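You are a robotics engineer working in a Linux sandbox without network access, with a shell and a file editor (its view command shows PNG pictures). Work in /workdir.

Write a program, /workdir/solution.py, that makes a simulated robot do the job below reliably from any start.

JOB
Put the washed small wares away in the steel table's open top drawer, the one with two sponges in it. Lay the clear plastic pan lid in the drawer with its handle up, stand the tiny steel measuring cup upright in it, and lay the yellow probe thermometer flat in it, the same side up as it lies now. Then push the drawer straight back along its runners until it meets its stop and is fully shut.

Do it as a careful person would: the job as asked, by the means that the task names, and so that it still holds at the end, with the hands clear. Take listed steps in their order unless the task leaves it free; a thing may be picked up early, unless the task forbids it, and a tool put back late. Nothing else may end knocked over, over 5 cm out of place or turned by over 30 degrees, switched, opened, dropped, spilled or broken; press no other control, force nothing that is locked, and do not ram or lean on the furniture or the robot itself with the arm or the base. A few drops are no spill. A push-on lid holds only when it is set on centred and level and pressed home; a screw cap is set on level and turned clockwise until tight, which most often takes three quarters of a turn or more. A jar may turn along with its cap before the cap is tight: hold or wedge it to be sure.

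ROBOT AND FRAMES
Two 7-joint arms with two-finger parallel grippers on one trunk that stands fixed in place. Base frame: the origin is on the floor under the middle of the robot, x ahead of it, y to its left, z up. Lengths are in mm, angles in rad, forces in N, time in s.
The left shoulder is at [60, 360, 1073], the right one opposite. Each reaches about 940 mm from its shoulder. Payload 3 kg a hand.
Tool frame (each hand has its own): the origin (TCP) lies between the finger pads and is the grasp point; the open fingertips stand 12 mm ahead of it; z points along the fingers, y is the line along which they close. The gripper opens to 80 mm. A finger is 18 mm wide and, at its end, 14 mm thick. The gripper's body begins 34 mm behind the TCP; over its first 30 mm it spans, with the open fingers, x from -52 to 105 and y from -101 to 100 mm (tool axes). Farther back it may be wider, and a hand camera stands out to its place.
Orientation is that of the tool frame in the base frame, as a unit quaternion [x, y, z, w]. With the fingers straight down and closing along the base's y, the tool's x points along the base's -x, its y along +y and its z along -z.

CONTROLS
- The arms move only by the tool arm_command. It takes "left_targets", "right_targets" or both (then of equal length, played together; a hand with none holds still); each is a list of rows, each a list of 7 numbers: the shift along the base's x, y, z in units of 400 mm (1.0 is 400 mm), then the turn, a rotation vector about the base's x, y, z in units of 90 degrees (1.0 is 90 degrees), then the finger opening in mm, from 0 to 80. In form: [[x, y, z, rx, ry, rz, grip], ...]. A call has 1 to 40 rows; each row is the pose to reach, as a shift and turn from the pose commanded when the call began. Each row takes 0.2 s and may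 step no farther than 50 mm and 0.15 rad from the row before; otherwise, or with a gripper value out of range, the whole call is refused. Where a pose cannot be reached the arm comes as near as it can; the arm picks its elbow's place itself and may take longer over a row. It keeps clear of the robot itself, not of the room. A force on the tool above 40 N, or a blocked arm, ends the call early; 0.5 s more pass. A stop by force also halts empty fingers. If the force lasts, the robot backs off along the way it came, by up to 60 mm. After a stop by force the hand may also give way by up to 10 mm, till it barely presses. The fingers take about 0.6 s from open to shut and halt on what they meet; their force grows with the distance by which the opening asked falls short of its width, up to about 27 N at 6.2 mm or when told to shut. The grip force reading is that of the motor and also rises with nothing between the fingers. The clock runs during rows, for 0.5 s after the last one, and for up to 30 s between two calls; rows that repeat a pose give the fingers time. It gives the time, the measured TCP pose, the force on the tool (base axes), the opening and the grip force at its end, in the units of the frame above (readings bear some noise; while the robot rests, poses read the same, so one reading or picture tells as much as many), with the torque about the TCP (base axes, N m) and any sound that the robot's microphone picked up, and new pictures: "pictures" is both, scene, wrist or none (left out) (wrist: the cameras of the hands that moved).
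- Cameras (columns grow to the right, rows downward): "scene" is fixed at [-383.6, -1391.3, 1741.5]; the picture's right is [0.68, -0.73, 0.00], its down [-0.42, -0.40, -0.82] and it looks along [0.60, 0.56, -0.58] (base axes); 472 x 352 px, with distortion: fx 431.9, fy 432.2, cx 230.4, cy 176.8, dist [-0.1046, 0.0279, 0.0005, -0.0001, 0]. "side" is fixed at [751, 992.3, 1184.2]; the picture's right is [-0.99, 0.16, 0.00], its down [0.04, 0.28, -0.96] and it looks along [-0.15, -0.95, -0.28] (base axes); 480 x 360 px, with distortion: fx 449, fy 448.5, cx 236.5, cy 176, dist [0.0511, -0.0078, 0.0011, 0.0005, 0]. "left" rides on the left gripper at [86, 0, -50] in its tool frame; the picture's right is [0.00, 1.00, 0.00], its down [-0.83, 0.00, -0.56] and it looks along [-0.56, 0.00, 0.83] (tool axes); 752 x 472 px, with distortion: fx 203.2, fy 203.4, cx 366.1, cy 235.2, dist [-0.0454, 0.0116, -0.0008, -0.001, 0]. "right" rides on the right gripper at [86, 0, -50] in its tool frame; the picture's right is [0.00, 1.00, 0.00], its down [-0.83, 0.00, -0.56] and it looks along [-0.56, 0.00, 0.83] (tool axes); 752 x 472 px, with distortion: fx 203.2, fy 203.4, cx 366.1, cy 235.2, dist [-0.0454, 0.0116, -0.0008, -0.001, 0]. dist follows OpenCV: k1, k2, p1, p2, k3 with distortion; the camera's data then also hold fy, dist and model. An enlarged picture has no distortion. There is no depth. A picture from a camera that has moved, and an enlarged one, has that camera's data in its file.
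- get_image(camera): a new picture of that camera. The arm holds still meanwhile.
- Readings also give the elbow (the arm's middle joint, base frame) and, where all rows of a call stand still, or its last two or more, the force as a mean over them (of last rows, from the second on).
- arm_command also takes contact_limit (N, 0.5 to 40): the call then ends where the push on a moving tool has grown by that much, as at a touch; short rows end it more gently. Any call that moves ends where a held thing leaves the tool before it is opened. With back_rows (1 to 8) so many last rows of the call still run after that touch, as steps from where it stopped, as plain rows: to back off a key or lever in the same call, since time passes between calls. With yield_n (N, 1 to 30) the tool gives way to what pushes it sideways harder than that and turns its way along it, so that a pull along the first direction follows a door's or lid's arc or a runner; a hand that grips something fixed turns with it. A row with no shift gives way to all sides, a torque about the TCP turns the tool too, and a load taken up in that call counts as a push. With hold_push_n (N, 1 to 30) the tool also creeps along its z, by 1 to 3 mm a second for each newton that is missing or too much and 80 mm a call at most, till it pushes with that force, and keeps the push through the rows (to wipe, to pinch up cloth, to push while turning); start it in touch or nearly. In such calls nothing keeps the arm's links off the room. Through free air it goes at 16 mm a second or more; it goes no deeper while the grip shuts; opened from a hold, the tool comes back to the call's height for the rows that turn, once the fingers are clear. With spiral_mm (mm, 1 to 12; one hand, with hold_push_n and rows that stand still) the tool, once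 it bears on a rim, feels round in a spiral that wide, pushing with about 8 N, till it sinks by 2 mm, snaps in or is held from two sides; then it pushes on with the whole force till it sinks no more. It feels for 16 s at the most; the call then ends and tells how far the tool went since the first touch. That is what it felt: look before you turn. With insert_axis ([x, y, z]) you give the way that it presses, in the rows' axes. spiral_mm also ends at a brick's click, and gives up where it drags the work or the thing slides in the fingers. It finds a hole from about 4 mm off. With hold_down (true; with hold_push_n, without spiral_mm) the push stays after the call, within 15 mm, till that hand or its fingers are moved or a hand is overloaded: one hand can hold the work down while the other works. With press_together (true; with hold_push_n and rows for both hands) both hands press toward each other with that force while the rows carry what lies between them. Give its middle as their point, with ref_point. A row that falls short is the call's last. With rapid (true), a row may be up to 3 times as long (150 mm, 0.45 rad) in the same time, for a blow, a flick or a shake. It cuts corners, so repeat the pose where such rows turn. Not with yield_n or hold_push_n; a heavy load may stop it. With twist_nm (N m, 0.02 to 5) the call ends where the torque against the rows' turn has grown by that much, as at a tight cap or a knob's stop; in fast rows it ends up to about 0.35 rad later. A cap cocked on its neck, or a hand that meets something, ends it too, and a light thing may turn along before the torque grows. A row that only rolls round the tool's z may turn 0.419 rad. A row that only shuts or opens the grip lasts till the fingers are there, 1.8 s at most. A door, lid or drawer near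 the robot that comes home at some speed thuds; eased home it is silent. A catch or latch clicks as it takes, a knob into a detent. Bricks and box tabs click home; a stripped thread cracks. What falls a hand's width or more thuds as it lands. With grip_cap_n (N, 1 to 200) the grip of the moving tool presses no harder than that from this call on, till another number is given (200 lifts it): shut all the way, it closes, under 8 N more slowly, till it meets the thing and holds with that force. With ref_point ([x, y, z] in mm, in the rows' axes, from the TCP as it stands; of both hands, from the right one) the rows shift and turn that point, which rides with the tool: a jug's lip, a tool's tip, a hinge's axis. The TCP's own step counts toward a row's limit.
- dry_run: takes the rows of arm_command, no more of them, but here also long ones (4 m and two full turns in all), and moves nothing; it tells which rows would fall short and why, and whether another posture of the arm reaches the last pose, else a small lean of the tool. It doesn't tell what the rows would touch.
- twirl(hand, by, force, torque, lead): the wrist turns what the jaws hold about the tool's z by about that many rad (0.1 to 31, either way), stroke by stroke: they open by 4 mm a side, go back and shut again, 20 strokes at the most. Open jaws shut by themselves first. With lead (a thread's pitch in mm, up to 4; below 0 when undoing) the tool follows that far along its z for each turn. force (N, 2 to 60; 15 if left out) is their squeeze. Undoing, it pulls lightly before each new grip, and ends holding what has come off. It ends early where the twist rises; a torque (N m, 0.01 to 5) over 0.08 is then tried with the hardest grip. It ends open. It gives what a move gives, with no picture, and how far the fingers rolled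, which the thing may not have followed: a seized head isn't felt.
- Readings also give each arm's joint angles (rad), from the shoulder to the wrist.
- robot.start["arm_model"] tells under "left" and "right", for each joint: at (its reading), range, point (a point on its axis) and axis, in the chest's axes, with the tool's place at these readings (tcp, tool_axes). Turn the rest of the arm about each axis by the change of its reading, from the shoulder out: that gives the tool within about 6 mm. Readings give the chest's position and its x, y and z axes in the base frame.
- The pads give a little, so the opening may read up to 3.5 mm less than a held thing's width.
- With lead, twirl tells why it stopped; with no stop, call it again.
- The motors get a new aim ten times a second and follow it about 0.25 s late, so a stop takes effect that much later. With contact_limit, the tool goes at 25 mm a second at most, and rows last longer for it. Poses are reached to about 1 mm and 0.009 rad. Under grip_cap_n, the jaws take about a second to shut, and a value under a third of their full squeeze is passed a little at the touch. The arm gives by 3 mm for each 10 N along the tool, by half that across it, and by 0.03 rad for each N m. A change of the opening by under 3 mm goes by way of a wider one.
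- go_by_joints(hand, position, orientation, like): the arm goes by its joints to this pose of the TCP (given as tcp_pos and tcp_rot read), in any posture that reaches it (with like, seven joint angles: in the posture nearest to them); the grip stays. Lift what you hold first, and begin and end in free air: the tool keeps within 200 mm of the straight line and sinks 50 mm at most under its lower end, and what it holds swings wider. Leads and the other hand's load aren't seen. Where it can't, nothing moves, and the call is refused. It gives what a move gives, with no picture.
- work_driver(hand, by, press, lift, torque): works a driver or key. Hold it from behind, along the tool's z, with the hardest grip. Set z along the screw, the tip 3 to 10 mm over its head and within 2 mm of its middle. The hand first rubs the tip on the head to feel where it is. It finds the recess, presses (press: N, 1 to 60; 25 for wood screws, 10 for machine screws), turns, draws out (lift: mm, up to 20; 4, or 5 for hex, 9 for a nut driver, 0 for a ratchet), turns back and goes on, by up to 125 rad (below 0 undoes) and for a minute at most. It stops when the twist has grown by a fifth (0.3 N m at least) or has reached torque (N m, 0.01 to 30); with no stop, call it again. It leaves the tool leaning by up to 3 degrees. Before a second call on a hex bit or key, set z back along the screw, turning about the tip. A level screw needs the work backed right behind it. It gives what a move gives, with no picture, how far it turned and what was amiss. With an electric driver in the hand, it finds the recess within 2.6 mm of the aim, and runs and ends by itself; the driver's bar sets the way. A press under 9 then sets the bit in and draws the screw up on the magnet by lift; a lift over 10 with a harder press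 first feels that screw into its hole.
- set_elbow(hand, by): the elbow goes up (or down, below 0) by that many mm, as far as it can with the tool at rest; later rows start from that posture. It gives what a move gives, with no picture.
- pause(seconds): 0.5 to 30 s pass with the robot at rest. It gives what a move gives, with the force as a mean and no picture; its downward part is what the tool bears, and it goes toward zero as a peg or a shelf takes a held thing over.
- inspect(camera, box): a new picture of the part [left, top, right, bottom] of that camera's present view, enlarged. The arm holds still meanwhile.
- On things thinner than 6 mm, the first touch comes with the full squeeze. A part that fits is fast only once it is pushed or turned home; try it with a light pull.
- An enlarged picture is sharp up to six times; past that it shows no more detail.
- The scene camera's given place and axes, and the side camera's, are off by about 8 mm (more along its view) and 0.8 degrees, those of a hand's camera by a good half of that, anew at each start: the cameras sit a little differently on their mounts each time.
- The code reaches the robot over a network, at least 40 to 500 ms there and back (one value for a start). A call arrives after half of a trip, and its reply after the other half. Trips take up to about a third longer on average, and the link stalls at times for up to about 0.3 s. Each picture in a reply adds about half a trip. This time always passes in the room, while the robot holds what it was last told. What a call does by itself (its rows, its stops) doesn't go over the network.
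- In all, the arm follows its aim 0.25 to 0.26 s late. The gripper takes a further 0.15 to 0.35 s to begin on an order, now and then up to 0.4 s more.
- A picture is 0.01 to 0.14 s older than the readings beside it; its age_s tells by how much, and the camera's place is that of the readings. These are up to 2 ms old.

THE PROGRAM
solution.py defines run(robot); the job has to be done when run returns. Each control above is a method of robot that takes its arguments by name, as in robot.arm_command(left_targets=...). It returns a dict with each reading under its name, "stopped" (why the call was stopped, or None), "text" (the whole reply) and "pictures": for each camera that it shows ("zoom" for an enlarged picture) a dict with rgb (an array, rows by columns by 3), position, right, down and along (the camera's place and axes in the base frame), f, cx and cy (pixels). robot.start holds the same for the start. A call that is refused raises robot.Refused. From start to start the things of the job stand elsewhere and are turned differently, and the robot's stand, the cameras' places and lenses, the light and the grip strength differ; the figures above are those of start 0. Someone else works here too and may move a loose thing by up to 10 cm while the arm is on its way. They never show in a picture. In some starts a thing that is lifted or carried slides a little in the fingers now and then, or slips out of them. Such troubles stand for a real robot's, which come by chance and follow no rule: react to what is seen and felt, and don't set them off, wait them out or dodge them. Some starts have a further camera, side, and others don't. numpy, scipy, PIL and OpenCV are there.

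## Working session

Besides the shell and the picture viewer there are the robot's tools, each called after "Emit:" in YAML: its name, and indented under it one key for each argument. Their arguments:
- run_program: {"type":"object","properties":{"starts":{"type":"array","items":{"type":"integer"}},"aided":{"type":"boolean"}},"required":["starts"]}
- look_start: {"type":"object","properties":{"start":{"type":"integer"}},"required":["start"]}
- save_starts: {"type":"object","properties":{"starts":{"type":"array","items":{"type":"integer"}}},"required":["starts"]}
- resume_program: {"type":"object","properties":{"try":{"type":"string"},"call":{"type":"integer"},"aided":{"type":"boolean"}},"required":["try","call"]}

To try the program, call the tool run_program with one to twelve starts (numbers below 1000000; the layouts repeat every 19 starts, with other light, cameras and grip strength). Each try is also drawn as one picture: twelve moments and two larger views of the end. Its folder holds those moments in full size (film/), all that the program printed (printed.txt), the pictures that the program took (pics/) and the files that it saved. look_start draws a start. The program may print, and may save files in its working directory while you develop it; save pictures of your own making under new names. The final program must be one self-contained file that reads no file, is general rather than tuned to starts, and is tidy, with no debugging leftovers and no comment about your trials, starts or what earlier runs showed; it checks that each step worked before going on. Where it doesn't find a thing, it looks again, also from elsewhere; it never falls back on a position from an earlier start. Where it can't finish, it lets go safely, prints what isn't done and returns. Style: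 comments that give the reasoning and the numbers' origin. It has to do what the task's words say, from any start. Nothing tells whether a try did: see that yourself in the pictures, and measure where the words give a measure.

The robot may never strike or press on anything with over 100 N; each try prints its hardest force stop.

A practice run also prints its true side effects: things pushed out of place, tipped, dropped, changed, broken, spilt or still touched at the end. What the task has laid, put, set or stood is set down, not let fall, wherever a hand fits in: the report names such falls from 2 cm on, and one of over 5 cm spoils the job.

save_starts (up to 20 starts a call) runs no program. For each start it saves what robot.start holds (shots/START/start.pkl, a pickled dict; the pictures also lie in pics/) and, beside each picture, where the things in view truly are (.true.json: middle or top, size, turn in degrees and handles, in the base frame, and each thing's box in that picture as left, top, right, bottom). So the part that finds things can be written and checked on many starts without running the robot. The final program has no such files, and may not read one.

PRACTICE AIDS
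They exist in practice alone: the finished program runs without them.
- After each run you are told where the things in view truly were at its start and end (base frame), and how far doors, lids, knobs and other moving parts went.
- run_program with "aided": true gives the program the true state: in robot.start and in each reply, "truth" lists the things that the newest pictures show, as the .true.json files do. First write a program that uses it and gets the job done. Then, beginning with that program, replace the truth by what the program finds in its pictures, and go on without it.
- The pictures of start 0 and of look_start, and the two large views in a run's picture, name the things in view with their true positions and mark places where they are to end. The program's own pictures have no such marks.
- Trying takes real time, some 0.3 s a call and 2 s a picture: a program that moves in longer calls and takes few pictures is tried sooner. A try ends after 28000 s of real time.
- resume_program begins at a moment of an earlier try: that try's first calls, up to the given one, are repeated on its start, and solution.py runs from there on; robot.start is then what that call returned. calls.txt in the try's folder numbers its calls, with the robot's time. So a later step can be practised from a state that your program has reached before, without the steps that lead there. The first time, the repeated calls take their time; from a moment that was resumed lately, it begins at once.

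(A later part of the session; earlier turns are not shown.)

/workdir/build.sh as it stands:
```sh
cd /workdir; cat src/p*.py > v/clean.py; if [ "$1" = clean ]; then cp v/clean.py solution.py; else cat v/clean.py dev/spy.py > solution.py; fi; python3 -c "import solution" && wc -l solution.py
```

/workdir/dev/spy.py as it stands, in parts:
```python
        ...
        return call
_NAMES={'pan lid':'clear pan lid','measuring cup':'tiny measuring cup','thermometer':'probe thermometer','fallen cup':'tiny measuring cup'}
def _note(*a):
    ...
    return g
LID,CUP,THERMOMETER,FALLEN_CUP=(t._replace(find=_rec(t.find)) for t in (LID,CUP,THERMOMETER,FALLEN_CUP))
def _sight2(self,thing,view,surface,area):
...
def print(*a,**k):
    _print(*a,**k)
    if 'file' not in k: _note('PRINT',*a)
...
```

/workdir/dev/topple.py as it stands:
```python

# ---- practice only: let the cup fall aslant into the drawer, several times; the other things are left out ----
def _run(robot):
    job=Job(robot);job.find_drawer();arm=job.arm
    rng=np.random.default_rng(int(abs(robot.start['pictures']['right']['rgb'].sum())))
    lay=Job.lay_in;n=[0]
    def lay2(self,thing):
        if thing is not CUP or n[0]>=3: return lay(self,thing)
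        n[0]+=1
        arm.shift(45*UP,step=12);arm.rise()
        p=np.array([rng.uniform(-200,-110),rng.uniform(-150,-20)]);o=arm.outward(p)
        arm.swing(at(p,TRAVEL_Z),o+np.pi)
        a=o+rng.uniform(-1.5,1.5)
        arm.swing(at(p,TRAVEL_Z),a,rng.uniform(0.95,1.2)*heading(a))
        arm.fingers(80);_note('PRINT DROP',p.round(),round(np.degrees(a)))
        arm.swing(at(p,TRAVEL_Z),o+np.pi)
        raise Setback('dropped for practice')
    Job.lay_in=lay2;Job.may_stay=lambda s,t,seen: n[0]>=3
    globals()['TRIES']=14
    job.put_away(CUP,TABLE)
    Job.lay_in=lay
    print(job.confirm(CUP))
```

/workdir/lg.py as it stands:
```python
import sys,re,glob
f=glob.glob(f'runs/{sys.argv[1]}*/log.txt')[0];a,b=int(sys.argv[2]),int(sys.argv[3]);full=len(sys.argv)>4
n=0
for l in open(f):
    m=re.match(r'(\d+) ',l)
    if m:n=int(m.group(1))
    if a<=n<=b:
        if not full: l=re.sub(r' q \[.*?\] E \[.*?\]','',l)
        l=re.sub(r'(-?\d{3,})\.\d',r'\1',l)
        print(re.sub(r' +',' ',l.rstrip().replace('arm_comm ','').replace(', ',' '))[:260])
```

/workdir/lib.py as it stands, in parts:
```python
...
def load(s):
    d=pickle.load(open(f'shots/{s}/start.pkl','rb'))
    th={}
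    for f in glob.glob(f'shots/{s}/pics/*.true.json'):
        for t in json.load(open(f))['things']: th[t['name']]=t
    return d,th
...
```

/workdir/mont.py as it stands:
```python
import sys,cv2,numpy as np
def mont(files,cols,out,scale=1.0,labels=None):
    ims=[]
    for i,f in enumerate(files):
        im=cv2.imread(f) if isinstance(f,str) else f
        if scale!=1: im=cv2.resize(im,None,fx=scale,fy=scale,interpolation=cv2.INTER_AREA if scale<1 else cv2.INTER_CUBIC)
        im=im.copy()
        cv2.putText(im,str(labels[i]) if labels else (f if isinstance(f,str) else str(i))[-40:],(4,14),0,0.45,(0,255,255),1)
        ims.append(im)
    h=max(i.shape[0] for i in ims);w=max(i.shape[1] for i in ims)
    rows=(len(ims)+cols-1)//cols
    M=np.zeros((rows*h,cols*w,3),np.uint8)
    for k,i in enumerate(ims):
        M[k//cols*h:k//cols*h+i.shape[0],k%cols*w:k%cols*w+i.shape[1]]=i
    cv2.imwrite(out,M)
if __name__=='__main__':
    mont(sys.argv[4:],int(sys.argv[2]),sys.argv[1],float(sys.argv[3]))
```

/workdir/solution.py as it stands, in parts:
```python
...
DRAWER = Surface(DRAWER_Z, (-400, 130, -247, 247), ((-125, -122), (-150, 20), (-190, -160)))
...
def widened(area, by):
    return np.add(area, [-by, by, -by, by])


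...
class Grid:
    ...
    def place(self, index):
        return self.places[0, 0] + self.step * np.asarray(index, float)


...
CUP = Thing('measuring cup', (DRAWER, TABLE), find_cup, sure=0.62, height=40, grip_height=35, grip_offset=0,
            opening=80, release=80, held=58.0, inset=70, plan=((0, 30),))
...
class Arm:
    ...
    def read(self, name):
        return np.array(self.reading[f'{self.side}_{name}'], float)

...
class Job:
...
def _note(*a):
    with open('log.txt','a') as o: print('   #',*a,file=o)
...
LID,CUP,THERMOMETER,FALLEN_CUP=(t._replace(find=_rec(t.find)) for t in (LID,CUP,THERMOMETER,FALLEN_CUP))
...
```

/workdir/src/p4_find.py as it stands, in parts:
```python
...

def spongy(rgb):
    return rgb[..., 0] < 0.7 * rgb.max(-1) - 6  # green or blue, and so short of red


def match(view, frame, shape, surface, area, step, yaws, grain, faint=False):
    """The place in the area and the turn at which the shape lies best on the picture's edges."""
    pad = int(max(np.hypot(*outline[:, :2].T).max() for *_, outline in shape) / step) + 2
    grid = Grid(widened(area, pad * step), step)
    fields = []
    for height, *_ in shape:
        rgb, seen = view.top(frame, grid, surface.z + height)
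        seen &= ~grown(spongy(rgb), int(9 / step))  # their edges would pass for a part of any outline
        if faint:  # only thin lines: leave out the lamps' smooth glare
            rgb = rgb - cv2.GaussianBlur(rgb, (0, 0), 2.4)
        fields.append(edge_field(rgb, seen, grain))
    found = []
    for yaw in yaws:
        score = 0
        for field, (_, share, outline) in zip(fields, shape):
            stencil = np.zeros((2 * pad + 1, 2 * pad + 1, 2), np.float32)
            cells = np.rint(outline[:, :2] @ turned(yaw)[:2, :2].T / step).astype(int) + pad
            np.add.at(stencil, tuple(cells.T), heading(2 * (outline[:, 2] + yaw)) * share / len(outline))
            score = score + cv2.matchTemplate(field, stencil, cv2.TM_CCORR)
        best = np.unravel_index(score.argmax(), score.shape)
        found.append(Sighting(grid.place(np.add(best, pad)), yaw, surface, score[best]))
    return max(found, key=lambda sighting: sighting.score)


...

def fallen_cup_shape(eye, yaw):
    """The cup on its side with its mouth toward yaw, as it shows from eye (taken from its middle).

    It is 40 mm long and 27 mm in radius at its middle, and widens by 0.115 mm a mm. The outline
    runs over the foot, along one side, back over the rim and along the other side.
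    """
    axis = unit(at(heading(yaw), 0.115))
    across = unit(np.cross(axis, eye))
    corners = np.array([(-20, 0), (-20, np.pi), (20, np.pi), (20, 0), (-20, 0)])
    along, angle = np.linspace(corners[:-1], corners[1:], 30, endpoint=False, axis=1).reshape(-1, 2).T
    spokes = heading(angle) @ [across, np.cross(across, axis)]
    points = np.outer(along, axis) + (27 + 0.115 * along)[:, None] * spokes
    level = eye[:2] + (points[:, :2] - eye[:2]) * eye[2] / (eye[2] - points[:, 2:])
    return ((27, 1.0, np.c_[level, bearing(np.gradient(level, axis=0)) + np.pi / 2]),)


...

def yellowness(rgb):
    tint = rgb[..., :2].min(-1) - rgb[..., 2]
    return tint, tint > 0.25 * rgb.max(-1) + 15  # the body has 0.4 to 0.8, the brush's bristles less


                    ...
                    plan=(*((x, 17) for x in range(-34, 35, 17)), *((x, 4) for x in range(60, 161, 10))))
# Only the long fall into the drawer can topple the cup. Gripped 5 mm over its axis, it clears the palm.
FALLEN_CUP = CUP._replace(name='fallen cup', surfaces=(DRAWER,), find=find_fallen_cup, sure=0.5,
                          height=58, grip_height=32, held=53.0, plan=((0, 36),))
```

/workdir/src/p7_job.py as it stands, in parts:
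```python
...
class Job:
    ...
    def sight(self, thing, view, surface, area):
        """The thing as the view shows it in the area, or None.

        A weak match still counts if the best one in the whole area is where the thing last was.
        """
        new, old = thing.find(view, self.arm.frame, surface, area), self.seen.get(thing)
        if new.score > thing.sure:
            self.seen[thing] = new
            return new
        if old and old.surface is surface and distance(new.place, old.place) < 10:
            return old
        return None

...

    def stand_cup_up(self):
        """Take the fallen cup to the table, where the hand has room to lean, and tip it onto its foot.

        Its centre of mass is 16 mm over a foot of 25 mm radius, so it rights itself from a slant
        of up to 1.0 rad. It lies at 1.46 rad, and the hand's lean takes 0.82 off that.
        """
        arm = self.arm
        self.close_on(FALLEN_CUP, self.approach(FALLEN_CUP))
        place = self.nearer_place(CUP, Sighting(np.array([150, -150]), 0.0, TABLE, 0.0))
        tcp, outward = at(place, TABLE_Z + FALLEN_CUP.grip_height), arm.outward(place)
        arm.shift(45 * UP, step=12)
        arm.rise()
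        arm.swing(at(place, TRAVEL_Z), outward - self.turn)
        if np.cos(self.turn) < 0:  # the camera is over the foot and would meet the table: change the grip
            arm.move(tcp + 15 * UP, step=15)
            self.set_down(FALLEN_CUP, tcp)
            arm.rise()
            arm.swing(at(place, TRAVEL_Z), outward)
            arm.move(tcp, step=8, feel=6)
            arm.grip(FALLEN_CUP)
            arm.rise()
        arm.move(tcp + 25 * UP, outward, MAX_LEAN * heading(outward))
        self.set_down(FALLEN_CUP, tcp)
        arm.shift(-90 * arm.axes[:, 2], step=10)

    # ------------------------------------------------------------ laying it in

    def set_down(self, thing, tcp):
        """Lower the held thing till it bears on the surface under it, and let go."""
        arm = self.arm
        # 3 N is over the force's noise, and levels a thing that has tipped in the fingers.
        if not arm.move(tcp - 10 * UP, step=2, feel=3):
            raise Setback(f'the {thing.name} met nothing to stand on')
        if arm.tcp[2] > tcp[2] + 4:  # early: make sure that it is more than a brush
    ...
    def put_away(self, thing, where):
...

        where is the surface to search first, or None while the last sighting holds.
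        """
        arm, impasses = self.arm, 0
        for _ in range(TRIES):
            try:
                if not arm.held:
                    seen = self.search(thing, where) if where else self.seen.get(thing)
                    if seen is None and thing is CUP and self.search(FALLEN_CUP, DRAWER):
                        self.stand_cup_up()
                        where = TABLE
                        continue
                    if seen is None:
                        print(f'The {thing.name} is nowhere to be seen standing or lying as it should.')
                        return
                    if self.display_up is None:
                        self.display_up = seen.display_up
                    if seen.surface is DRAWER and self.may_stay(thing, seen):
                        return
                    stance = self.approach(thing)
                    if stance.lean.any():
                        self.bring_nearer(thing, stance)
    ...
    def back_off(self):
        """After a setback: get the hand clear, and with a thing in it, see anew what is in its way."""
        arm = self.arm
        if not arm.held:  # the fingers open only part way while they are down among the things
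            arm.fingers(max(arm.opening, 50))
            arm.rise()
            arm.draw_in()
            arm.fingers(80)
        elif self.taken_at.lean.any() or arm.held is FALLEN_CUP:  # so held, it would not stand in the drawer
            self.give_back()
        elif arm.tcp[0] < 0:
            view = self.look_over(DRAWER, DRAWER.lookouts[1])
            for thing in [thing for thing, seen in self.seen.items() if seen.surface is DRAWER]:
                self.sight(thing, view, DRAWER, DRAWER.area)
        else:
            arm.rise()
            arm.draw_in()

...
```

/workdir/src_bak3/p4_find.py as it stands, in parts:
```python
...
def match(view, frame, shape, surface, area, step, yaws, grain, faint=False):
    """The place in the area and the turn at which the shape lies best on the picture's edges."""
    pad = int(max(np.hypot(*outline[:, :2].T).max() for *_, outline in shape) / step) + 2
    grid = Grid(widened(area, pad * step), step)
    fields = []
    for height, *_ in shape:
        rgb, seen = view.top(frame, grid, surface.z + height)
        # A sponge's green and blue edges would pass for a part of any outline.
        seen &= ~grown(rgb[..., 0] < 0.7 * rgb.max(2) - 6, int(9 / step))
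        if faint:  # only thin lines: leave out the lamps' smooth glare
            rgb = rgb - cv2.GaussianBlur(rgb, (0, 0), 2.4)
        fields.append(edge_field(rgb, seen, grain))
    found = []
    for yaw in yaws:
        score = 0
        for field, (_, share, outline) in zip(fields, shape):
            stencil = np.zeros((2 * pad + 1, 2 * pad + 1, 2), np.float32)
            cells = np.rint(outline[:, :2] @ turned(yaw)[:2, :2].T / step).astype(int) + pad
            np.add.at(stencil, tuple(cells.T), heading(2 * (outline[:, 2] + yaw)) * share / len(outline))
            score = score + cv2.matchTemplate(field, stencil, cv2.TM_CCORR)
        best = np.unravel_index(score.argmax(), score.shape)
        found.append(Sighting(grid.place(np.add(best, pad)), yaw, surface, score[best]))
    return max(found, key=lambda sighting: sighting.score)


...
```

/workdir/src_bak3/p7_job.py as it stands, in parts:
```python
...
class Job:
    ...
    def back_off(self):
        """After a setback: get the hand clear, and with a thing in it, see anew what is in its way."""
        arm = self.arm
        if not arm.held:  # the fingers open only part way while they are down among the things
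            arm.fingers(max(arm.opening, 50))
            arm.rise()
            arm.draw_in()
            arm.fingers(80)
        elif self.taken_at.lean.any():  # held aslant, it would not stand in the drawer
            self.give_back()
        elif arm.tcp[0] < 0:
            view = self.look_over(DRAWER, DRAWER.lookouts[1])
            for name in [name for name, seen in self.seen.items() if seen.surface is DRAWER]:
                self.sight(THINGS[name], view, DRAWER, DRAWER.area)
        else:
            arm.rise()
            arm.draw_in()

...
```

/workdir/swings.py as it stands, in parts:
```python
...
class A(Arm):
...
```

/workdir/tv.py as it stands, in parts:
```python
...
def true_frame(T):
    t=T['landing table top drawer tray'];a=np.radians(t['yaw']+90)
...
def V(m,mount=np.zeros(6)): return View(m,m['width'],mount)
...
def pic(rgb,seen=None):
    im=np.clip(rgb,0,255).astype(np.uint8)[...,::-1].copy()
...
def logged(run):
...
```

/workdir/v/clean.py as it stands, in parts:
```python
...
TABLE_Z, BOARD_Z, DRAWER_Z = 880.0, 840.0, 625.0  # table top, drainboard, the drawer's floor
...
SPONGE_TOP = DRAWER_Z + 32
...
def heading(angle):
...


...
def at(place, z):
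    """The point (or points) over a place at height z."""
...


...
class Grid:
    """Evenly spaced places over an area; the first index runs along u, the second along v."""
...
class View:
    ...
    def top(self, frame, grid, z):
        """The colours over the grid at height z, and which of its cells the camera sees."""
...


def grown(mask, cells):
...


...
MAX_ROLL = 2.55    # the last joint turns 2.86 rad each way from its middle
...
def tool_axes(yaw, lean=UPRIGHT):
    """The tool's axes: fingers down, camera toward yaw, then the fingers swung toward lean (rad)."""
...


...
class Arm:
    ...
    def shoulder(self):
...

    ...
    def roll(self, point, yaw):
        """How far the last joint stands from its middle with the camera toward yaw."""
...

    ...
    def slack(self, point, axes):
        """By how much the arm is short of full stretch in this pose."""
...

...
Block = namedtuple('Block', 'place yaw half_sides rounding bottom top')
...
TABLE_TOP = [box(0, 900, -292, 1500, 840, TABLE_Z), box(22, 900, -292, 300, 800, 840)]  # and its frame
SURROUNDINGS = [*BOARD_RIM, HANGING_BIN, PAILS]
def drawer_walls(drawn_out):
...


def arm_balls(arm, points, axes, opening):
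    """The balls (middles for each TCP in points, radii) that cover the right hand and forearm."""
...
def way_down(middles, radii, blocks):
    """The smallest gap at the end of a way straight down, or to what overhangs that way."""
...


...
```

```bash
cd /workdir && for r in 77 78 85; do echo == $r; grep "#" runs/018_start$r/log.txt | grep -v "fit\|880" | cut -c1-150 | sed -E 's/ +/ /g'; done; python3 - <<'E'
from tv import *
ims=[]
for run in ('018_start77','018_start85'):
    ms,F,e=logged(run)
    m=[m for m in ms if m['cam']=='right'][-1]
    rgb,seen=V(m,e).top(F,Grid((-330,-30,-260,160),0.7),652);ims.append(pic(rgb))
cv2.imwrite('v/a.png',np.hstack(ims))
E
```

```text
== 77
 # PRINT DROP [-199. -101.] 17
 # PRINT Setback: dropped for practice.
 # sight measuring cup 625 [-194. -105.] 0 0.62 None OK truth [-194. -104. 652.] 111 tilt 84
 # PRINT Setback: the hand has no room to grip the measuring cup in the drawer.
 # sight measuring cup 625 [-193. -106.] 0 0.62 None OK truth [-194. -104. 652.] 111 tilt 84
 # PRINT Setback: the hand has no room to grip the measuring cup in the drawer.
 # sight measuring cup 625 [-193. -106.] 0 0.61 None weak truth [-194. -104. 652.] 111 tilt 84
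 # PRINT True
== 78
 # PRINT DROP [-185. -51.] 64
 # PRINT Setback: dropped for practice.
 # sight measuring cup 625 [-165. -8.] 0 0.89 None OK truth [-163. -6. 644.] -42 tilt 0
 # sight measuring cup 625 [-165. -6.] 0 0.74 None OK truth [-163. -6. 644.] -42 tilt 0
 # sight measuring cup 625 [-166. -6.] 0 0.68 None OK truth [-163. -6. 644.] -42 tilt 0
 # PRINT DROP [-164. -88.] 1
 # PRINT Setback: dropped for practice.
 # sight measuring cup 625 [-64. -99.] 0 0.69 None OK truth [-63. -87. 652.] 69 tilt 84
 # sight measuring cup 625 [-61. -91.] 0 0.54 None weak truth [-63. -87. 652.] 69 tilt 84
 # sight measuring cup 625 [-69. -92.] 0 0.52 None weak truth [-63. -87. 652.] 69 tilt 84
 # PRINT DROP [-178. -126.] 3
 # PRINT Setback: dropped for practice.
 # sight measuring cup 625 [-242. -106.] 0 0.89 None OK truth [-243. -107. 644.] -156 tilt 0
 # sight measuring cup 625 [-242. -106.] 0 0.88 None OK truth [-243. -107. 644.] -156 tilt 0
 # PRINT True
== 85
 # PRINT DROP [-161. -30.] 18
 # PRINT Setback: dropped for practice.
 # sight measuring cup 625 [-208. -53.] 0 0.64 None OK truth [-208. -46. 644.] 156 tilt 180
 # PRINT Setback: the hand has no room to grip the measuring cup in the drawer.
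 # sight measuring cup 625 [-208. -53.] 0 0.65 None OK truth [-208. -46. 644.] 156 tilt 180
 # PRINT Setback: the hand has no room to grip the measuring cup in the drawer.
 # sight measuring cup 625 [-208. -53.] 0 0.64 None OK truth [-208. -46. 644.] 156 tilt 180
 # PRINT True
```

View /workdir/v/a.png

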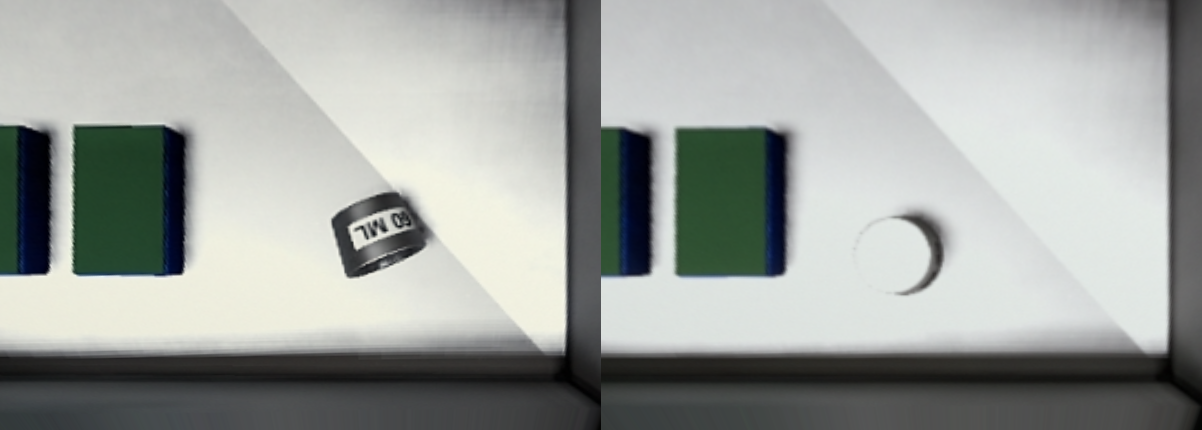

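```bash
cd /workdir && grep -h "sight measuring cup 625" runs/01[1-7]*/log.txt | grep -v "tilt [1-9]" | awk '{for(i=1;i<=NF;i++) if($i=="None"){print $(i-1), $(i+1); break}}' | sort -n | awk '{printf "%s%s ", $1, substr($2,1,1)}' | cut -c1-420; echo
cat > t26.py <<'E'
from tv import *
from swings import A
import glob
def T(s):
    T={}
    for f in glob.glob(f'shots/{s}/pics/*.true.json'):
        t=json.load(open(f))
        for x in (t if isinstance(t,list) else t.get('things',t)): T[x['name']]=x
    return T
blocks=TABLE_TOP+SURROUNDINGS+drawer_walls(330)+[Block((-178,75),0,(51,32),0,DRAWER_Z,SPONGE_TOP),Block((-178,175),0,(51,32),0,DRAWER_Z,SPONGE_TOP)]
P=Grid((-260,-50,-160,10),10).places.reshape(-1,2)
for s in (0,1,2,3,4,5,8,11,15):
    a=A(true_frame(T(s)));res=[]
    for h,tilts in ((32,[0]),(36,[0]),(34,[0,-.2,.2]),(34,[0,-.2,.2,-.4,.4])):
        ok=[]
        for y in np.radians(np.arange(0,180,15)):
            g=np.zeros(len(P),bool)
            for yaw in (y,y+np.pi):
              for t in tilts:
                ax=tool_axes(yaw,t*heading(yaw));tc=at(P,DRAWER_Z+h)
                g|=(way_down(*arm_balls(a,tc,ax,72),blocks)>2)&(a.slack(tc,ax)>8)&(abs(a.roll(tc,yaw))<MAX_ROLL)
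            ok.append(g)
        res.append(round(np.mean(ok),2))
    print(s,a.shoulder[:2].round(),res)
E
python3 t26.py
```

```text
0.41N 0.41N 0.42N 0.42N 0.43N 0.43N 0.44N 0.44N 0.44N 0.45N 0.45N 0.48N 0.51N 0.52N 0.56N 0.76O 0.78O 0.83O 0.83O 0.84O 0.84O 0.84O 0.84O 0.84O 0.84O 0.85O 0.85O 0.85O 0.85O 0.85O 0.85O 0.85O 0.86O 0.86O 0.87O 0.87O 0.87O 0.88O 0.88O 0.89O 0.89O 0.89O 0.89O 0.89O 0.89O 0.89O 0.89O 0.89O 0.89O 0.90O 0.90O 0.90O 0.90O 0.90O 0.90O 0.90O 0.91O 0.91O 0.91O 0.91O 0.91O 0.91O 0.91O 0.91O 0.91O 0.91O 0.91O 0.91O 0.91O 0.91O 

0 [-282. -520.] [np.float64(0.36), np.float64(0.38), np.float64(0.55), np.float64(0.59)]
1 [-282. -520.] [np.float64(0.36), np.float64(0.38), np.float64(0.55), np.float64(0.59)]
2 [-283. -720.] [np.float64(0.37), np.float64(0.41), np.float64(0.54), np.float64(0.59)]
3 [-283. -619.] [np.float64(0.38), np.float64(0.39), np.float64(0.55), np.float64(0.59)]
4 [-333. -670.] [np.float64(0.35), np.float64(0.38), np.float64(0.55), np.float64(0.59)]
5 [-282. -670.] [np.float64(0.38), np.float64(0.4), np.float64(0.55), np.float64(0.59)]
8 [-233. -869.] [np.float64(0.11), np.float64(0.12), np.float64(0.19), np.float64(0.2)]
11 [-233. -869.] [np.float64(0.11), np.float64(0.12), np.float64(0.19), np.float64(0.2)]
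15 [-520. -468.] [np.float64(0.26), np.float64(0.3), np.float64(0.53), np.float64(0.57)]
```

```bash
cd /workdir && python3 - <<'E'
p='src/p7_job.py';s=open(p).read()
a="        if new.score > thing.sure:\n"
b="""        # A toppled cup can show 0.7 of a rim; on the drawer's plain floor a standing one shows more.
        if new.score > (0.73 if thing is CUP and surface is DRAWER else thing.sure):
"""
assert a in s;open(p,'w').write(s.replace(a,b))
p='dev/topple.py';s=open(p).read()
s=s.replace("rng.uniform(-200,-110),rng.uniform(-150,-20)","rng.uniform(-185,-150),rng.uniform(-150,-60)").replace("rng.uniform(0.95,1.2)","rng.uniform(1.15,1.35)")
open(p,'w').write(s)
E
sh build.sh && cat dev/topple.py >> solution.py
cat > t27.py <<'E'
from t26 import *
E
python3 - <<'E'
import re
s=open('/workdir/t26.py').read().split('P=Grid')[0]
exec(s)
a=A(true_frame(T(3)))
for yaw in np.radians([104,284]):
  for t in (0,-.2,.2):
    ax=tool_axes(yaw,t*heading(yaw));tc=at(np.array([[-192,12.]]),DRAWER_Z+32)
    print(round(np.degrees(yaw)),t,way_down(*arm_balls(a,tc,ax,80),blocks).round(1),a.slack(tc,ax).round(),a.roll(tc,yaw).round(2))
E
```

```text
1345 solution.py
104 0 [-1.7] [131.] [2.74]
104 -0.2 [0.2] [98.] [2.74]
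104 0.2 [-8.] [157.] [2.74]
284 0 [-1.7] [131.] [-0.4]
284 -0.2 [-8.] [157.] [-0.4]
284 0.2 [0.2] [98.] [-0.4]
```

Emit:
run_program:
  starts: [79,80,83]
  aided: true

```text
start 79: the program ran to its end; ended at 127 s after 70 calls; force stops 0; side effects: measuring cup tipped; measuring cup was dropped, not set down; tiny measuring cup was let fall 31 cm into its place; picture: runs/019_start79/film.png
truly, at the start (base frame, mm): clear pan lid middle [342.0, -839.0, 852.0], turned 43.0 degrees; landing table top drawer tray top [677.0, -101.0, 625.0], turned -135.0 degrees; tiny measuring cup middle [838.0, -556.0, 900.0], turned -128.0 degrees; probe thermometer middle [914.0, -391.0, 889.0], turned 7.0 degrees; landing table top drawer middle [606.0, -29.0, 685.0], slid to 330.0 (shut 0.0, open 440.0)
truly, at the end (base frame, mm): clear pan lid middle [342.0, -839.0, 852.0], turned 43.0 degrees; landing table top drawer tray top [677.0, -101.0, 625.0], turned -135.0 degrees; tiny measuring cup middle [525.0, 4.0, 652.0], turned 153.0 degrees; probe thermometer middle [914.0, -391.0, 889.0], turned 7.0 degrees; landing table top drawer middle [606.0, -29.0, 685.0], slid to 330.0 (shut 0.0, open 440.0); sponge middle [629.0, 50.0, 641.0]; sponge middle [700.0, 120.0, 641.0]
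truly, parts that move: landing table top drawer slides from 0 (shut) to 440 (open) mm: 330 at the start, 330 to 330 on the way, 330 at the end; sanitizer pail bail turns from 0 (shut) to 220 (open) degrees: -0 at the start, -0 to -0 on the way, -0 at the end; suds pail bail turns from 0 (shut) to 220 (open) degrees: -0 at the start, -0 to -0 on the way, -0 at the end
Setback: dropped for practice.
Setback: the hand has no room to grip the fallen cup in the drawer.
Setback: the hand has no room to grip the fallen cup in the drawer.
False

start 80: the program ran to its end; ended at 55 s after 35 calls; force stops 0; side effects: measuring cup tipped; measuring cup was dropped, not set down; tiny measuring cup was let fall 30 cm into its place; picture: runs/019_start80/film.png
truly, at the start (base frame, mm): clear pan lid middle [547.0, -967.0, 852.0], turned 9.0 degrees; landing table top drawer tray top [748.0, -101.0, 625.0], turned -135.0 degrees; tiny measuring cup middle [722.0, -230.0, 900.0], turned 6.0 degrees; probe thermometer middle [921.0, -248.0, 889.0], turned -91.0 degrees; landing table top drawer middle [676.0, -29.0, 685.0], slid to 330.0 (shut 0.0, open 440.0)
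truly, at the end (base frame, mm): clear pan lid middle [547.0, -967.0, 852.0], turned 9.0 degrees; landing table top drawer tray top [748.0, -101.0, 625.0], turned -135.0 degrees; tiny measuring cup middle [524.0, 3.0, 644.0], turned -9.0 degrees; probe thermometer middle [921.0, -248.0, 889.0], turned -91.0 degrees; landing table top drawer middle [676.0, -29.0, 685.0], slid to 329.9 (shut 0.0, open 440.0); sponge middle [700.0, 49.0, 641.0]; sponge middle [771.0, 120.0, 641.0]
truly, parts that move: landing table top drawer slides from 0 (shut) to 440 (open) mm: 330 at the start, 329.9 to 330 on the way, 329.9 at the end
Setback: dropped for practice.
Setback: the hand has no room to grip the measuring cup in the drawer.
Setback: the hand has no room to grip the measuring cup in the drawer.
True

start 83: the program ran to its end; ended at 206 s after 131 calls; force stops 0; side effects: measuring cup tipped; measuring cup was dropped, not set down; tiny measuring cup was let fall 31 cm into its place; picture: runs/019_start83/film.png
truly, at the start (base frame, mm): clear pan lid middle [485.0, -950.0, 852.0], turned -137.0 degrees; landing table top drawer tray top [712.0, -136.0, 625.0], turned -135.0 degrees; tiny measuring cup middle [739.0, -442.0, 900.0], turned 0.0 degrees; probe thermometer middle [829.0, -304.0, 889.0], turned -35.0 degrees; landing table top drawer middle [641.0, -65.0, 685.0], slid to 330.0 (shut 0.0, open 440.0)
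truly, at the end (base frame, mm): clear pan lid middle [485.0, -950.0, 852.0], turned -137.0 degrees; landing table top drawer tray top [712.0, -136.0, 625.0], turned -135.0 degrees; tiny measuring cup middle [498.0, -206.0, 644.0], turned 115.0 degrees; probe thermometer middle [829.0, -304.0, 889.0], turned -35.0 degrees; landing table top drawer middle [641.0, -65.0, 685.0], slid to 330.0 (shut 0.0, open 440.0); sponge middle [665.0, 14.0, 641.0]; sponge middle [735.0, 85.0, 641.0]
truly, parts that move: landing table top drawer slides from 0 (shut) to 440 (open) mm: 330 at the start, 330 to 330 on the way, 330 at the end; sanitizer pail bail turns from 0 (shut) to 220 (open) degrees: -0 at the start, -0 to -0 on the way, -0 at the end
Setback: dropped for practice.
Setback: the measuring cup is no longer to be seen where it was.
Setback: the measuring cup is no longer to be seen where it was.
Setback: the measuring cup is no longer to be seen where it was.
Setback: the measuring cup is no longer to be seen where it was.
Setback: the measuring cup is no longer to be seen where it was.
Setback: the measuring cup is no longer to be seen where it was.
Setback: the measuring cup is no longer to be seen where it was.
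Setback: the measuring cup is no longer to be seen where it was.
Setback: the measuring cup is no longer to be seen where it was.
Setback: the measuring cup is no longer to be seen where it was.
Setback: the measuring cup is no longer to be seen where it was.
Setback: the measuring cup is no longer to be seen where it was.
Setback: the measuring cup is no longer to be seen where it was.
True
```

```bash
cd /workdir && for r in 79 80 83; do echo == $r; grep "#" runs/019_start$r/log.txt | grep -v "fit\|880" | cut -c1-150 | sed -E 's/ +/ /g' | head -12; done
```

```text
== 79
 # PRINT DROP [-182. -128.] 118
 # PRINT Setback: dropped for practice.
 # sight measuring cup 625 [-212. -36.] 0 0.63 None NONE truth [-213. -34. 652.] -162 tilt 84
 # sight measuring cup 625 [-213. -33.] 0 0.67 None NONE truth [-213. -34. 652.] -162 tilt 84
 # sight measuring cup 625 [-215. -37.] 0 0.62 None NONE truth [-213. -34. 652.] -162 tilt 84
 # sight fallen cup 625 [-213. -33.] 112 0.70 None OK truth [-213. -34. 652.] -162 tilt 84
 # PRINT Setback: the hand has no room to grip the fallen cup in the drawer.
 # sight measuring cup 625 [-212. -36.] 0 0.65 None NONE truth [-213. -34. 652.] -162 tilt 84
 # sight measuring cup 625 [-212. -33.] 0 0.70 None NONE truth [-213. -34. 652.] -162 tilt 84
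 # sight measuring cup 625 [-214. -37.] 0 0.62 None NONE truth [-213. -34. 652.] -162 tilt 84
 # sight fallen cup 625 [-213. -32.] 112 0.71 None OK truth [-213. -34. 652.] -162 tilt 84
 # PRINT Setback: the hand has no room to grip the fallen cup in the drawer.
== 80
 # PRINT DROP [-182. -88.] -3
 # PRINT Setback: dropped for practice.
 # sight measuring cup 625 [-258. -87.] 0 0.81 None OK truth [-263. -84. 644.] 36 tilt 180
 # PRINT Setback: the hand has no room to grip the measuring cup in the drawer.
 # sight measuring cup 625 [-258. -87.] 0 0.81 None OK truth [-263. -84. 644.] 36 tilt 180
 # PRINT Setback: the hand has no room to grip the measuring cup in the drawer.
 # sight measuring cup 625 [-258. -87.] 0 0.81 None OK truth [-263. -84. 644.] 36 tilt 180
 # PRINT True
== 83
 # PRINT DROP [-158. -137.] 112
 # PRINT Setback: dropped for practice.
 # sight measuring cup 625 [-136. -197.] 0 0.89 None OK truth [-133. -200. 644.] 160 tilt 180
 # sight measuring cup 625 [-234. -299.] 0 0.42 None NONE truth [-133. -200. 644.] 160 tilt 180
 # PRINT Setback: the measuring cup is no longer to be seen where it was.
 # sight measuring cup 625 [-136. -197.] 0 0.90 None OK truth [-133. -200. 644.] 160 tilt 180
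 # sight measuring cup 625 [-231. -303.] 0 0.42 None NONE truth [-133. -200. 644.] 160 tilt 180
 # PRINT Setback: the measuring cup is no longer to be seen where it was.
 # sight measuring cup 625 [-136. -197.] 0 0.90 None OK truth [-133. -200. 644.] 160 tilt 180
 # sight measuring cup 625 [-232. -303.] 0 0.42 None NONE truth [-133. -200. 644.] 160 tilt 180
 # PRINT Setback: the measuring cup is no longer to be seen where it was.
 # sight measuring cup 625 [-136. -197.] 0 0.90 None OK truth [-133. -200. 644.] 160 tilt 180
```

```bash
cd /workdir && cp -r src src_fallen && python3 - <<'E'
def cut(s,a,b):
    i=s.index(a);j=s.index(b,i);return s[:i]+s[j:]
def rep(s,a,b):
    assert s.count(a)==1,a
    return s.replace(a,b)
p='src/p4_find.py';s=open(p).read()
s=cut(s,'def fallen_cup_shape','def yellowness')
s=cut(s,'def spongy','def match')
s=rep(s,"        seen &= ~grown(spongy(rgb), int(9 / step))  # their edges would pass for a part of any outline\n",
"""        # A sponge's green and blue edges would pass for a part of any outline.
        seen &= ~grown(rgb[..., 0] < 0.7 * rgb.max(2) - 6, int(9 / step))
""")
s=s[:s.index('# Only the long fall')]
open(p,'w').write(s)
p='src/p7_job.py';s=open(p).read()
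s=cut(s,'    def stand_cup_up','    # ------------------------------------------------------------ laying it in')
s=cut(s,'                    if seen is None and thing is CUP','                    if seen is None:\n')
s=rep(s,"elif self.taken_at.lean.any() or arm.held is FALLEN_CUP:  # so held, it would not stand in the drawer","elif self.taken_at.lean.any():  # held aslant, it would not stand in the drawer")
open(p,'w').write(s)
p='dev/spy.py';s=open(p).read()
s=s.replace(",FALLEN_CUP","").replace(",'fallen cup':'tiny measuring cup'","");open(p,'w').write(s)
E
sh build.sh; grep -n -i "fallen" src/*.py; awk 'length > 120 {print FILENAME": "FNR": "length}' src/*.py; tail -16 src/p4_find.py; python3 lg.py 017_start119 30 50 | cut -c1-170; python3 lg.py 017_start138 100 125 | cut -c1-150
```

```text
1276 solution.py
src/p2_view.py:71:    """Coloured patches; each ends where its tint has fallen to half, however sharp the picture."""
            found.append(best._replace(display_up=yellowness(window)[1].mean() < 0.5))
    return max(found, key=lambda sighting: sighting.score)


# sure: a score that nothing else in the room reaches. held: the jaws' reading on the thing.
# The grip heights leave the fingertips (12 mm past the TCP) 4 mm over what lies below them;
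# the cup is taken by its rim, where it is widest. inset: how far from a surface's edges its
# middle is to stay. plan: discs (along its yaw, radius) that cover it as seen from above.
Thing = namedtuple('Thing', 'name surfaces find sure height grip_height grip_offset opening release held inset plan')
LID = Thing('pan lid', (DRAWER, TABLE, BOARD), find_lid, sure=0.55, height=14, grip_height=23, grip_offset=10,
            opening=50, release=50, held=9.3, inset=125, plan=((-12, 86), (12, 86)))
CUP = Thing('measuring cup', (DRAWER, TABLE), find_cup, sure=0.62, height=40, grip_height=35, grip_offset=0,
            opening=80, release=80, held=58.0, inset=70, plan=((0, 30),))
THERMOMETER = Thing('thermometer', (DRAWER, TABLE), find_thermometer, sure=0.6, height=18, grip_height=16,
                    grip_offset=0, opening=65, release=46, held=31.5, inset=75,
                    plan=(*((x, 17) for x in range(-34, 35, 17)), *((x, 4) for x in range(60, 161, 10))))
30 64.0 r lay_in [513 -993 908] F [0.4 -0.4 -0.5] w 9.5 36.1
31 65.2 r rise<lay_in [513 -993 964] F [0.0 -0.5 -1.0] w 9.5 35.9
32 67.6 r draw_in<swing<lay_in [433 -883 964] F [-0.4 -0.7 -0.3] w 9.5 35.9
33 70.9 go_by_jo r go_by_joints<swing<lay_in [678 -356 965] F [0.4 0.4 -0.5] w 9.5 35.7
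34 72.7 go_by_jo r go_by_joints<swing<lay_in [560 -85.6 965] F [-0.2 0.5 -0.5] w 9.5 36.0
35 75.2 r lay_in [560 -84.1 779] F [-0.6 -0.3 -0.7] w 9.5 35.8
36 77.0 r lay_in [602 -126 676] F [-0.4 -0.9 0.0] w 0.0 27.8
 # PRINT Setback: the pan lid is not between the fingers.
37 79.0 r fingers<back_off [602 -126 675] F [0.1 0.1 0.7] w 49.6 0.0
38 81.4 r rise<back_off [603 -126 964] F [-0.3 -0.6 -0.1] w 49.6 0.0
39 83.4 r fingers<back_off [603 -126 965] F [0.6 -0.6 0.3] w 79.6 0.2
40 84.6 go_by_jo r go_by_joints<swing<look_over<search [560 -84.6 965] F [0.9 0.0 0.3] w 79.6 0.0
 # sight pan lid 625 [ -68. -122.] 0 0.60 None OK
42 87.5 go_by_jo r go_by_joints<swing<approach [593 -117 964] F [0.6 1.1 -0.4] w 79.6 0.2
43 89.9 r approach [595 -117 758] F [-0.2 -0.1 0.4] w 49.6 0.1
 # sight pan lid 625 [ -62. -121.] 0 0.89 None OK
45 92.6 r approach [597 -121 688] F [-0.3 0.0 -0.6] w 49.6 0.1
 # sight pan lid 625 [ -64. -121.] 0 0.71 None OK
47 96.5 r close_on [595 -121 648] F [-0.2 -0.4 -0.1] w 49.6 0.2
48 98.5 r fingers<grip<close_on [595 -121 648] F [0.2 -0.2 0.6] w 9.2 35.7
49 100 r lay_in [595 -121 691] F [0.0 0.1 -1.2] w 9.2 35.7
50 101 r lay_in [602 -125 693] F [-0.3 -0.7 -0.6] w 9.2 35.9
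100 192 r bring_nearer [837 -249 912] F [0.5 -1.6 3.6] w 0.3 22.6
101 193 r bring_nearer [837 -250 935] F [-0.4 -0.4 0.6] w 0.3 22.6
102 194 r bring_nearer [809 -255 1022] F [0.0 0.9 -0.2] w 79.6 0.1
 # sight thermometer 880 [186. -42.] 136 0.94 True OK
104 198 go_by_jo r go_by_joints<swing<approach [837 -248 1006] F [-0.2 0.3 0.3] w 79.6 0.1
 # sight thermometer 880 [184. -39.] 136 0.93 True OK
106 200 r approach [836 -245 935] F [-0.5 0.0 0.1] w 64.6 0.0
 # sight thermometer 880 [183. -37.] 136 0.92 True OK
108 203 r close_on [839 -244 896] F [0.3 -0.9 -0.8] w 64.6 0.0
109 205 r fingers<grip<close_on [839 -245 896] F [1.1 0.1 0.3] w 31.6 30.1
110 207 r lay_in [840 -244 942] F [0.6 0.0 -0.5] w 31.6 30.0
111 208 r rise<lay_in [840 -244 962] F [0.2 0.3 -1.8] w 31.6 30.3
112 211 go_by_jo r go_by_joints<swing<lay_in [544 -91.4 965] F [-0.4 0.3 -1.2] w 31.3 28.9
113 213 r lay_in [543 -90.1 781] F [0.3 -0.5 0.4] w 31.3 30.0
114 215 r lay_in [547 -91.5 667] F [-0.9 -0.3 0.4] w 31.3 29.6
115 218 r set_down<lay_in [543 -93.0 647] F [-0.1 -0.6 0.9] w 31.3 29.9 stopped in row 13 (right hand): TOUCH
116 219 r set_down<lay_in [543 -93.4 647] F [0.0 -0.1 0.7] w 31.3 29.0 stopped in row 4 (right hand): TOUCH
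117 221 r fingers<set_down<lay_in [543 -94.2 647] F [0.4 0.3 -0.4] w 46.5 0.0
118 222 r lay_in [542 -93.2 685] F [0.2 -0.7 -0.6] w 46.5 0.1
119 224 r rise<lay_in [545 -93.6 966] F [0.1 0.8 -1.3] w 46.5 0.1
120 226 r fingers<lay_in [545 -93.3 966] F [-0.2 -1.2 0.6] w 79.7 0.1
 # sight thermometer 625 [-131. -144.] 59 0.93 True OK
 # sight pan lid 625 [ 36. -123.] 0 0.65 None OK
 # sight measuring cup 625 [-155. -69.] 0 0.91 None OK
 # sight thermometer 625 [-131. -145.] 59 0.93 True OK
125 231 go_by_jo r go_by_joints<swing<park<shut_drawer [400 -429 1180] F [-0.2 0.9 0.0] w 79.7 0.2
```

```bash
cd /workdir && cat > dev/moved.py <<'E'

# ---- practice only: falsify a sighting, as if the thing had been moved since ----
_app=Job.approach;_done=set()
def _app2(self,thing):
    if thing not in _done:
        _done.add(thing)
        rng=np.random.default_rng(int(abs(self.robot.start['pictures']['right']['rgb'].sum()))+len(_done))
        s=self.seen[thing];a=widened(s.surface.area,-thing.inset*0.7)
        p=np.clip(s.place+rng.uniform(60,100)*heading(rng.uniform(0,7)),a[::2],a[1::2])
        false=s._replace(place=p,yaw=s.yaw+(0 if thing is CUP else rng.uniform(-0.6,0.6)));self.seen[thing]=false
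        late=rng.random()<0.5;_note('PRINT MOVED',thing.name,s.place.round(),p.round(),'late' if late else '')
        if late:
            def once(t):
                del self.look_again;return false
            self.look_again=once
    return _app(self,thing)
Job.approach=_app2
E
sh build.sh && cat dev/moved.py >> solution.py
```

```text
1276 solution.py
```

Emit:
run_program:
  starts: [81,86,88,91]
  aided: true

```text
start 81: the program ran to its end; ended at 332 s after 137 calls; force stops 0; side effects: none; picture: runs/020_start81/film.png
truly, at the start (base frame, mm): clear pan lid middle [564.0, -1056.0, 852.0], turned 110.0 degrees; landing table top drawer tray top [712.0, -65.0, 625.0], turned -135.0 degrees; tiny measuring cup middle [991.0, -373.0, 900.0], turned -98.0 degrees; probe thermometer middle [903.0, -191.0, 889.0], turned 92.0 degrees; landing table top drawer middle [641.0, 6.0, 685.0], slid to 330.0 (shut 0.0, open 440.0)
truly, at the end (base frame, mm): clear pan lid middle [906.0, -431.0, 636.0], turned 135.0 degrees; tiny measuring cup middle [898.0, -256.0, 644.0], turned 171.0 degrees; probe thermometer middle [755.0, -286.0, 633.0], turned 164.0 degrees; landing table top drawer middle [874.0, -227.0, 685.0], slid to -0.0 (shut 0.0, open 440.0); sponge middle [898.0, -148.0, 641.0]
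truly, parts that move: landing table top drawer slides from 0 (shut) to 440 (open) mm: 330 at the start, -0 to 330 on the way, -0 at the end; sanitizer pail bail turns from 0 (shut) to 220 (open) degrees: -0 at the start, -0 to -0 on the way, -0 at the end; landing table middle drawer slides from 0 (shut) to 440 (open) mm: -0 at the start, -0 to -0 on the way, -0 at the end; suds pail bail turns from 0 (shut) to 220 (open) degrees: -0 at the start, -0 to -0 on the way, -0 at the end
Setback: the measuring cup lies out of reach.
Done: all three are in the drawer, and it is shut.

start 86: the program ran to its end; ended at 229 s after 116 calls; force stops 0; side effects: none; picture: runs/020_start86/film.png
truly, at the start (base frame, mm): clear pan lid middle [626.0, -764.0, 852.0], turned 11.0 degrees; landing table top drawer tray top [748.0, -101.0, 625.0], turned -135.0 degrees; tiny measuring cup middle [961.0, -313.0, 900.0], turned 7.0 degrees; probe thermometer middle [682.0, -325.0, 889.0], turned 68.0 degrees; landing table top drawer middle [676.0, -29.0, 685.0], slid to 330.0 (shut 0.0, open 440.0)
truly, at the end (base frame, mm): clear pan lid middle [942.0, -469.0, 636.0], turned -45.0 degrees; tiny measuring cup middle [953.0, -290.0, 644.0], turned -83.0 degrees; probe thermometer middle [802.0, -306.0, 633.0], turned 164.0 degrees; landing table top drawer middle [910.0, -263.0, 685.0], slid to -0.0 (shut 0.0, open 440.0); sponge middle [933.0, -184.0, 641.0]
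truly, parts that move: landing table top drawer slides from 0 (shut) to 440 (open) mm: 330 at the start, -0 to 330 on the way, -0 at the end; sanitizer pail bail turns from 0 (shut) to 220 (open) degrees: -0 at the start, -0 to -0 on the way, -0 at the end; landing table middle drawer slides from 0 (shut) to 440 (open) mm: -0 at the start, -0 to -0 on the way, -0 at the end; suds pail bail turns from 0 (shut) to 220 (open) degrees: -0 at the start, -0 to -0 on the way, -0 at the end
Setback: the pan lid is no longer to be seen where it was.
Done: all three are in the drawer, and it is shut.

start 88: the program ran to its end; ended at 236 s after 102 calls; force stops 0; side effects: none; picture: runs/020_start88/film.png
truly, at the start (base frame, mm): clear pan lid middle [479.0, -872.0, 852.0], turned 28.0 degrees; landing table top drawer tray top [748.0, -101.0, 625.0], turned -135.0 degrees; tiny measuring cup middle [764.0, -476.0, 900.0], turned 34.0 degrees; probe thermometer middle [791.0, -268.0, 889.0], turned 79.0 degrees; landing table top drawer middle [676.0, -29.0, 685.0], slid to 330.0 (shut 0.0, open 440.0)
truly, at the end (base frame, mm): clear pan lid middle [943.0, -467.0, 636.0], turned -45.0 degrees; tiny measuring cup middle [949.0, -297.0, 644.0], turned -59.0 degrees; probe thermometer middle [794.0, -327.0, 633.0], turned 165.0 degrees; landing table top drawer middle [910.0, -263.0, 685.0], slid to -0.0 (shut 0.0, open 440.0); sponge middle [933.0, -184.0, 641.0]
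truly, parts that move: landing table top drawer slides from 0 (shut) to 440 (open) mm: 330 at the start, -0 to 330 on the way, -0 at the end; sanitizer pail bail turns from 0 (shut) to 220 (open) degrees: -0 at the start, -0 to -0 on the way, -0 at the end; landing table middle drawer slides from 0 (shut) to 440 (open) mm: -0 at the start, -0 to -0 on the way, -0 at the end
Setback: the thermometer is no longer to be seen where it was.
Done: all three are in the drawer, and it is shut.

start 91: the program ran to its end; ended at 309 s after 145 calls; force stops 0; side effects: none; picture: runs/020_start91/film.png
truly, at the start (base frame, mm): clear pan lid middle [830.0, -700.0, 852.0], turned 144.0 degrees; landing table top drawer tray top [550.0, 107.0, 625.0], turned -90.0 degrees; tiny measuring cup middle [834.0, -56.0, 900.0], turned 86.0 degrees; probe thermometer middle [668.0, -108.0, 889.0], turned 70.0 degrees; landing table top drawer middle [449.0, 107.0, 685.0], slid to 330.0 (shut 0.0, open 440.0)
truly, at the end (base frame, mm): clear pan lid middle [944.0, -17.0, 636.0], turned 180.0 degrees; tiny measuring cup middle [818.0, 101.0, 644.0], turned 23.0 degrees; probe thermometer middle [737.0, -15.0, 633.0], turned -150.0 degrees; landing table top drawer middle [779.0, 107.0, 685.0], slid to -0.0 (shut 0.0, open 440.0); sponge middle [740.0, 180.0, 641.0]
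truly, parts that move: landing table top drawer slides from 0 (shut) to 440 (open) mm: 330 at the start, -0 to 330 on the way, -0 at the end; sanitizer pail bail turns from 0 (shut) to 220 (open) degrees: -0 at the start, -0 to -0 on the way, -0 at the end; landing table middle drawer slides from 0 (shut) to 440 (open) mm: -0 at the start, -0 to -0 on the way, -0 at the end
Setback: the pan lid is not between the fingers.
Done: all three are in the drawer, and it is shut.
```

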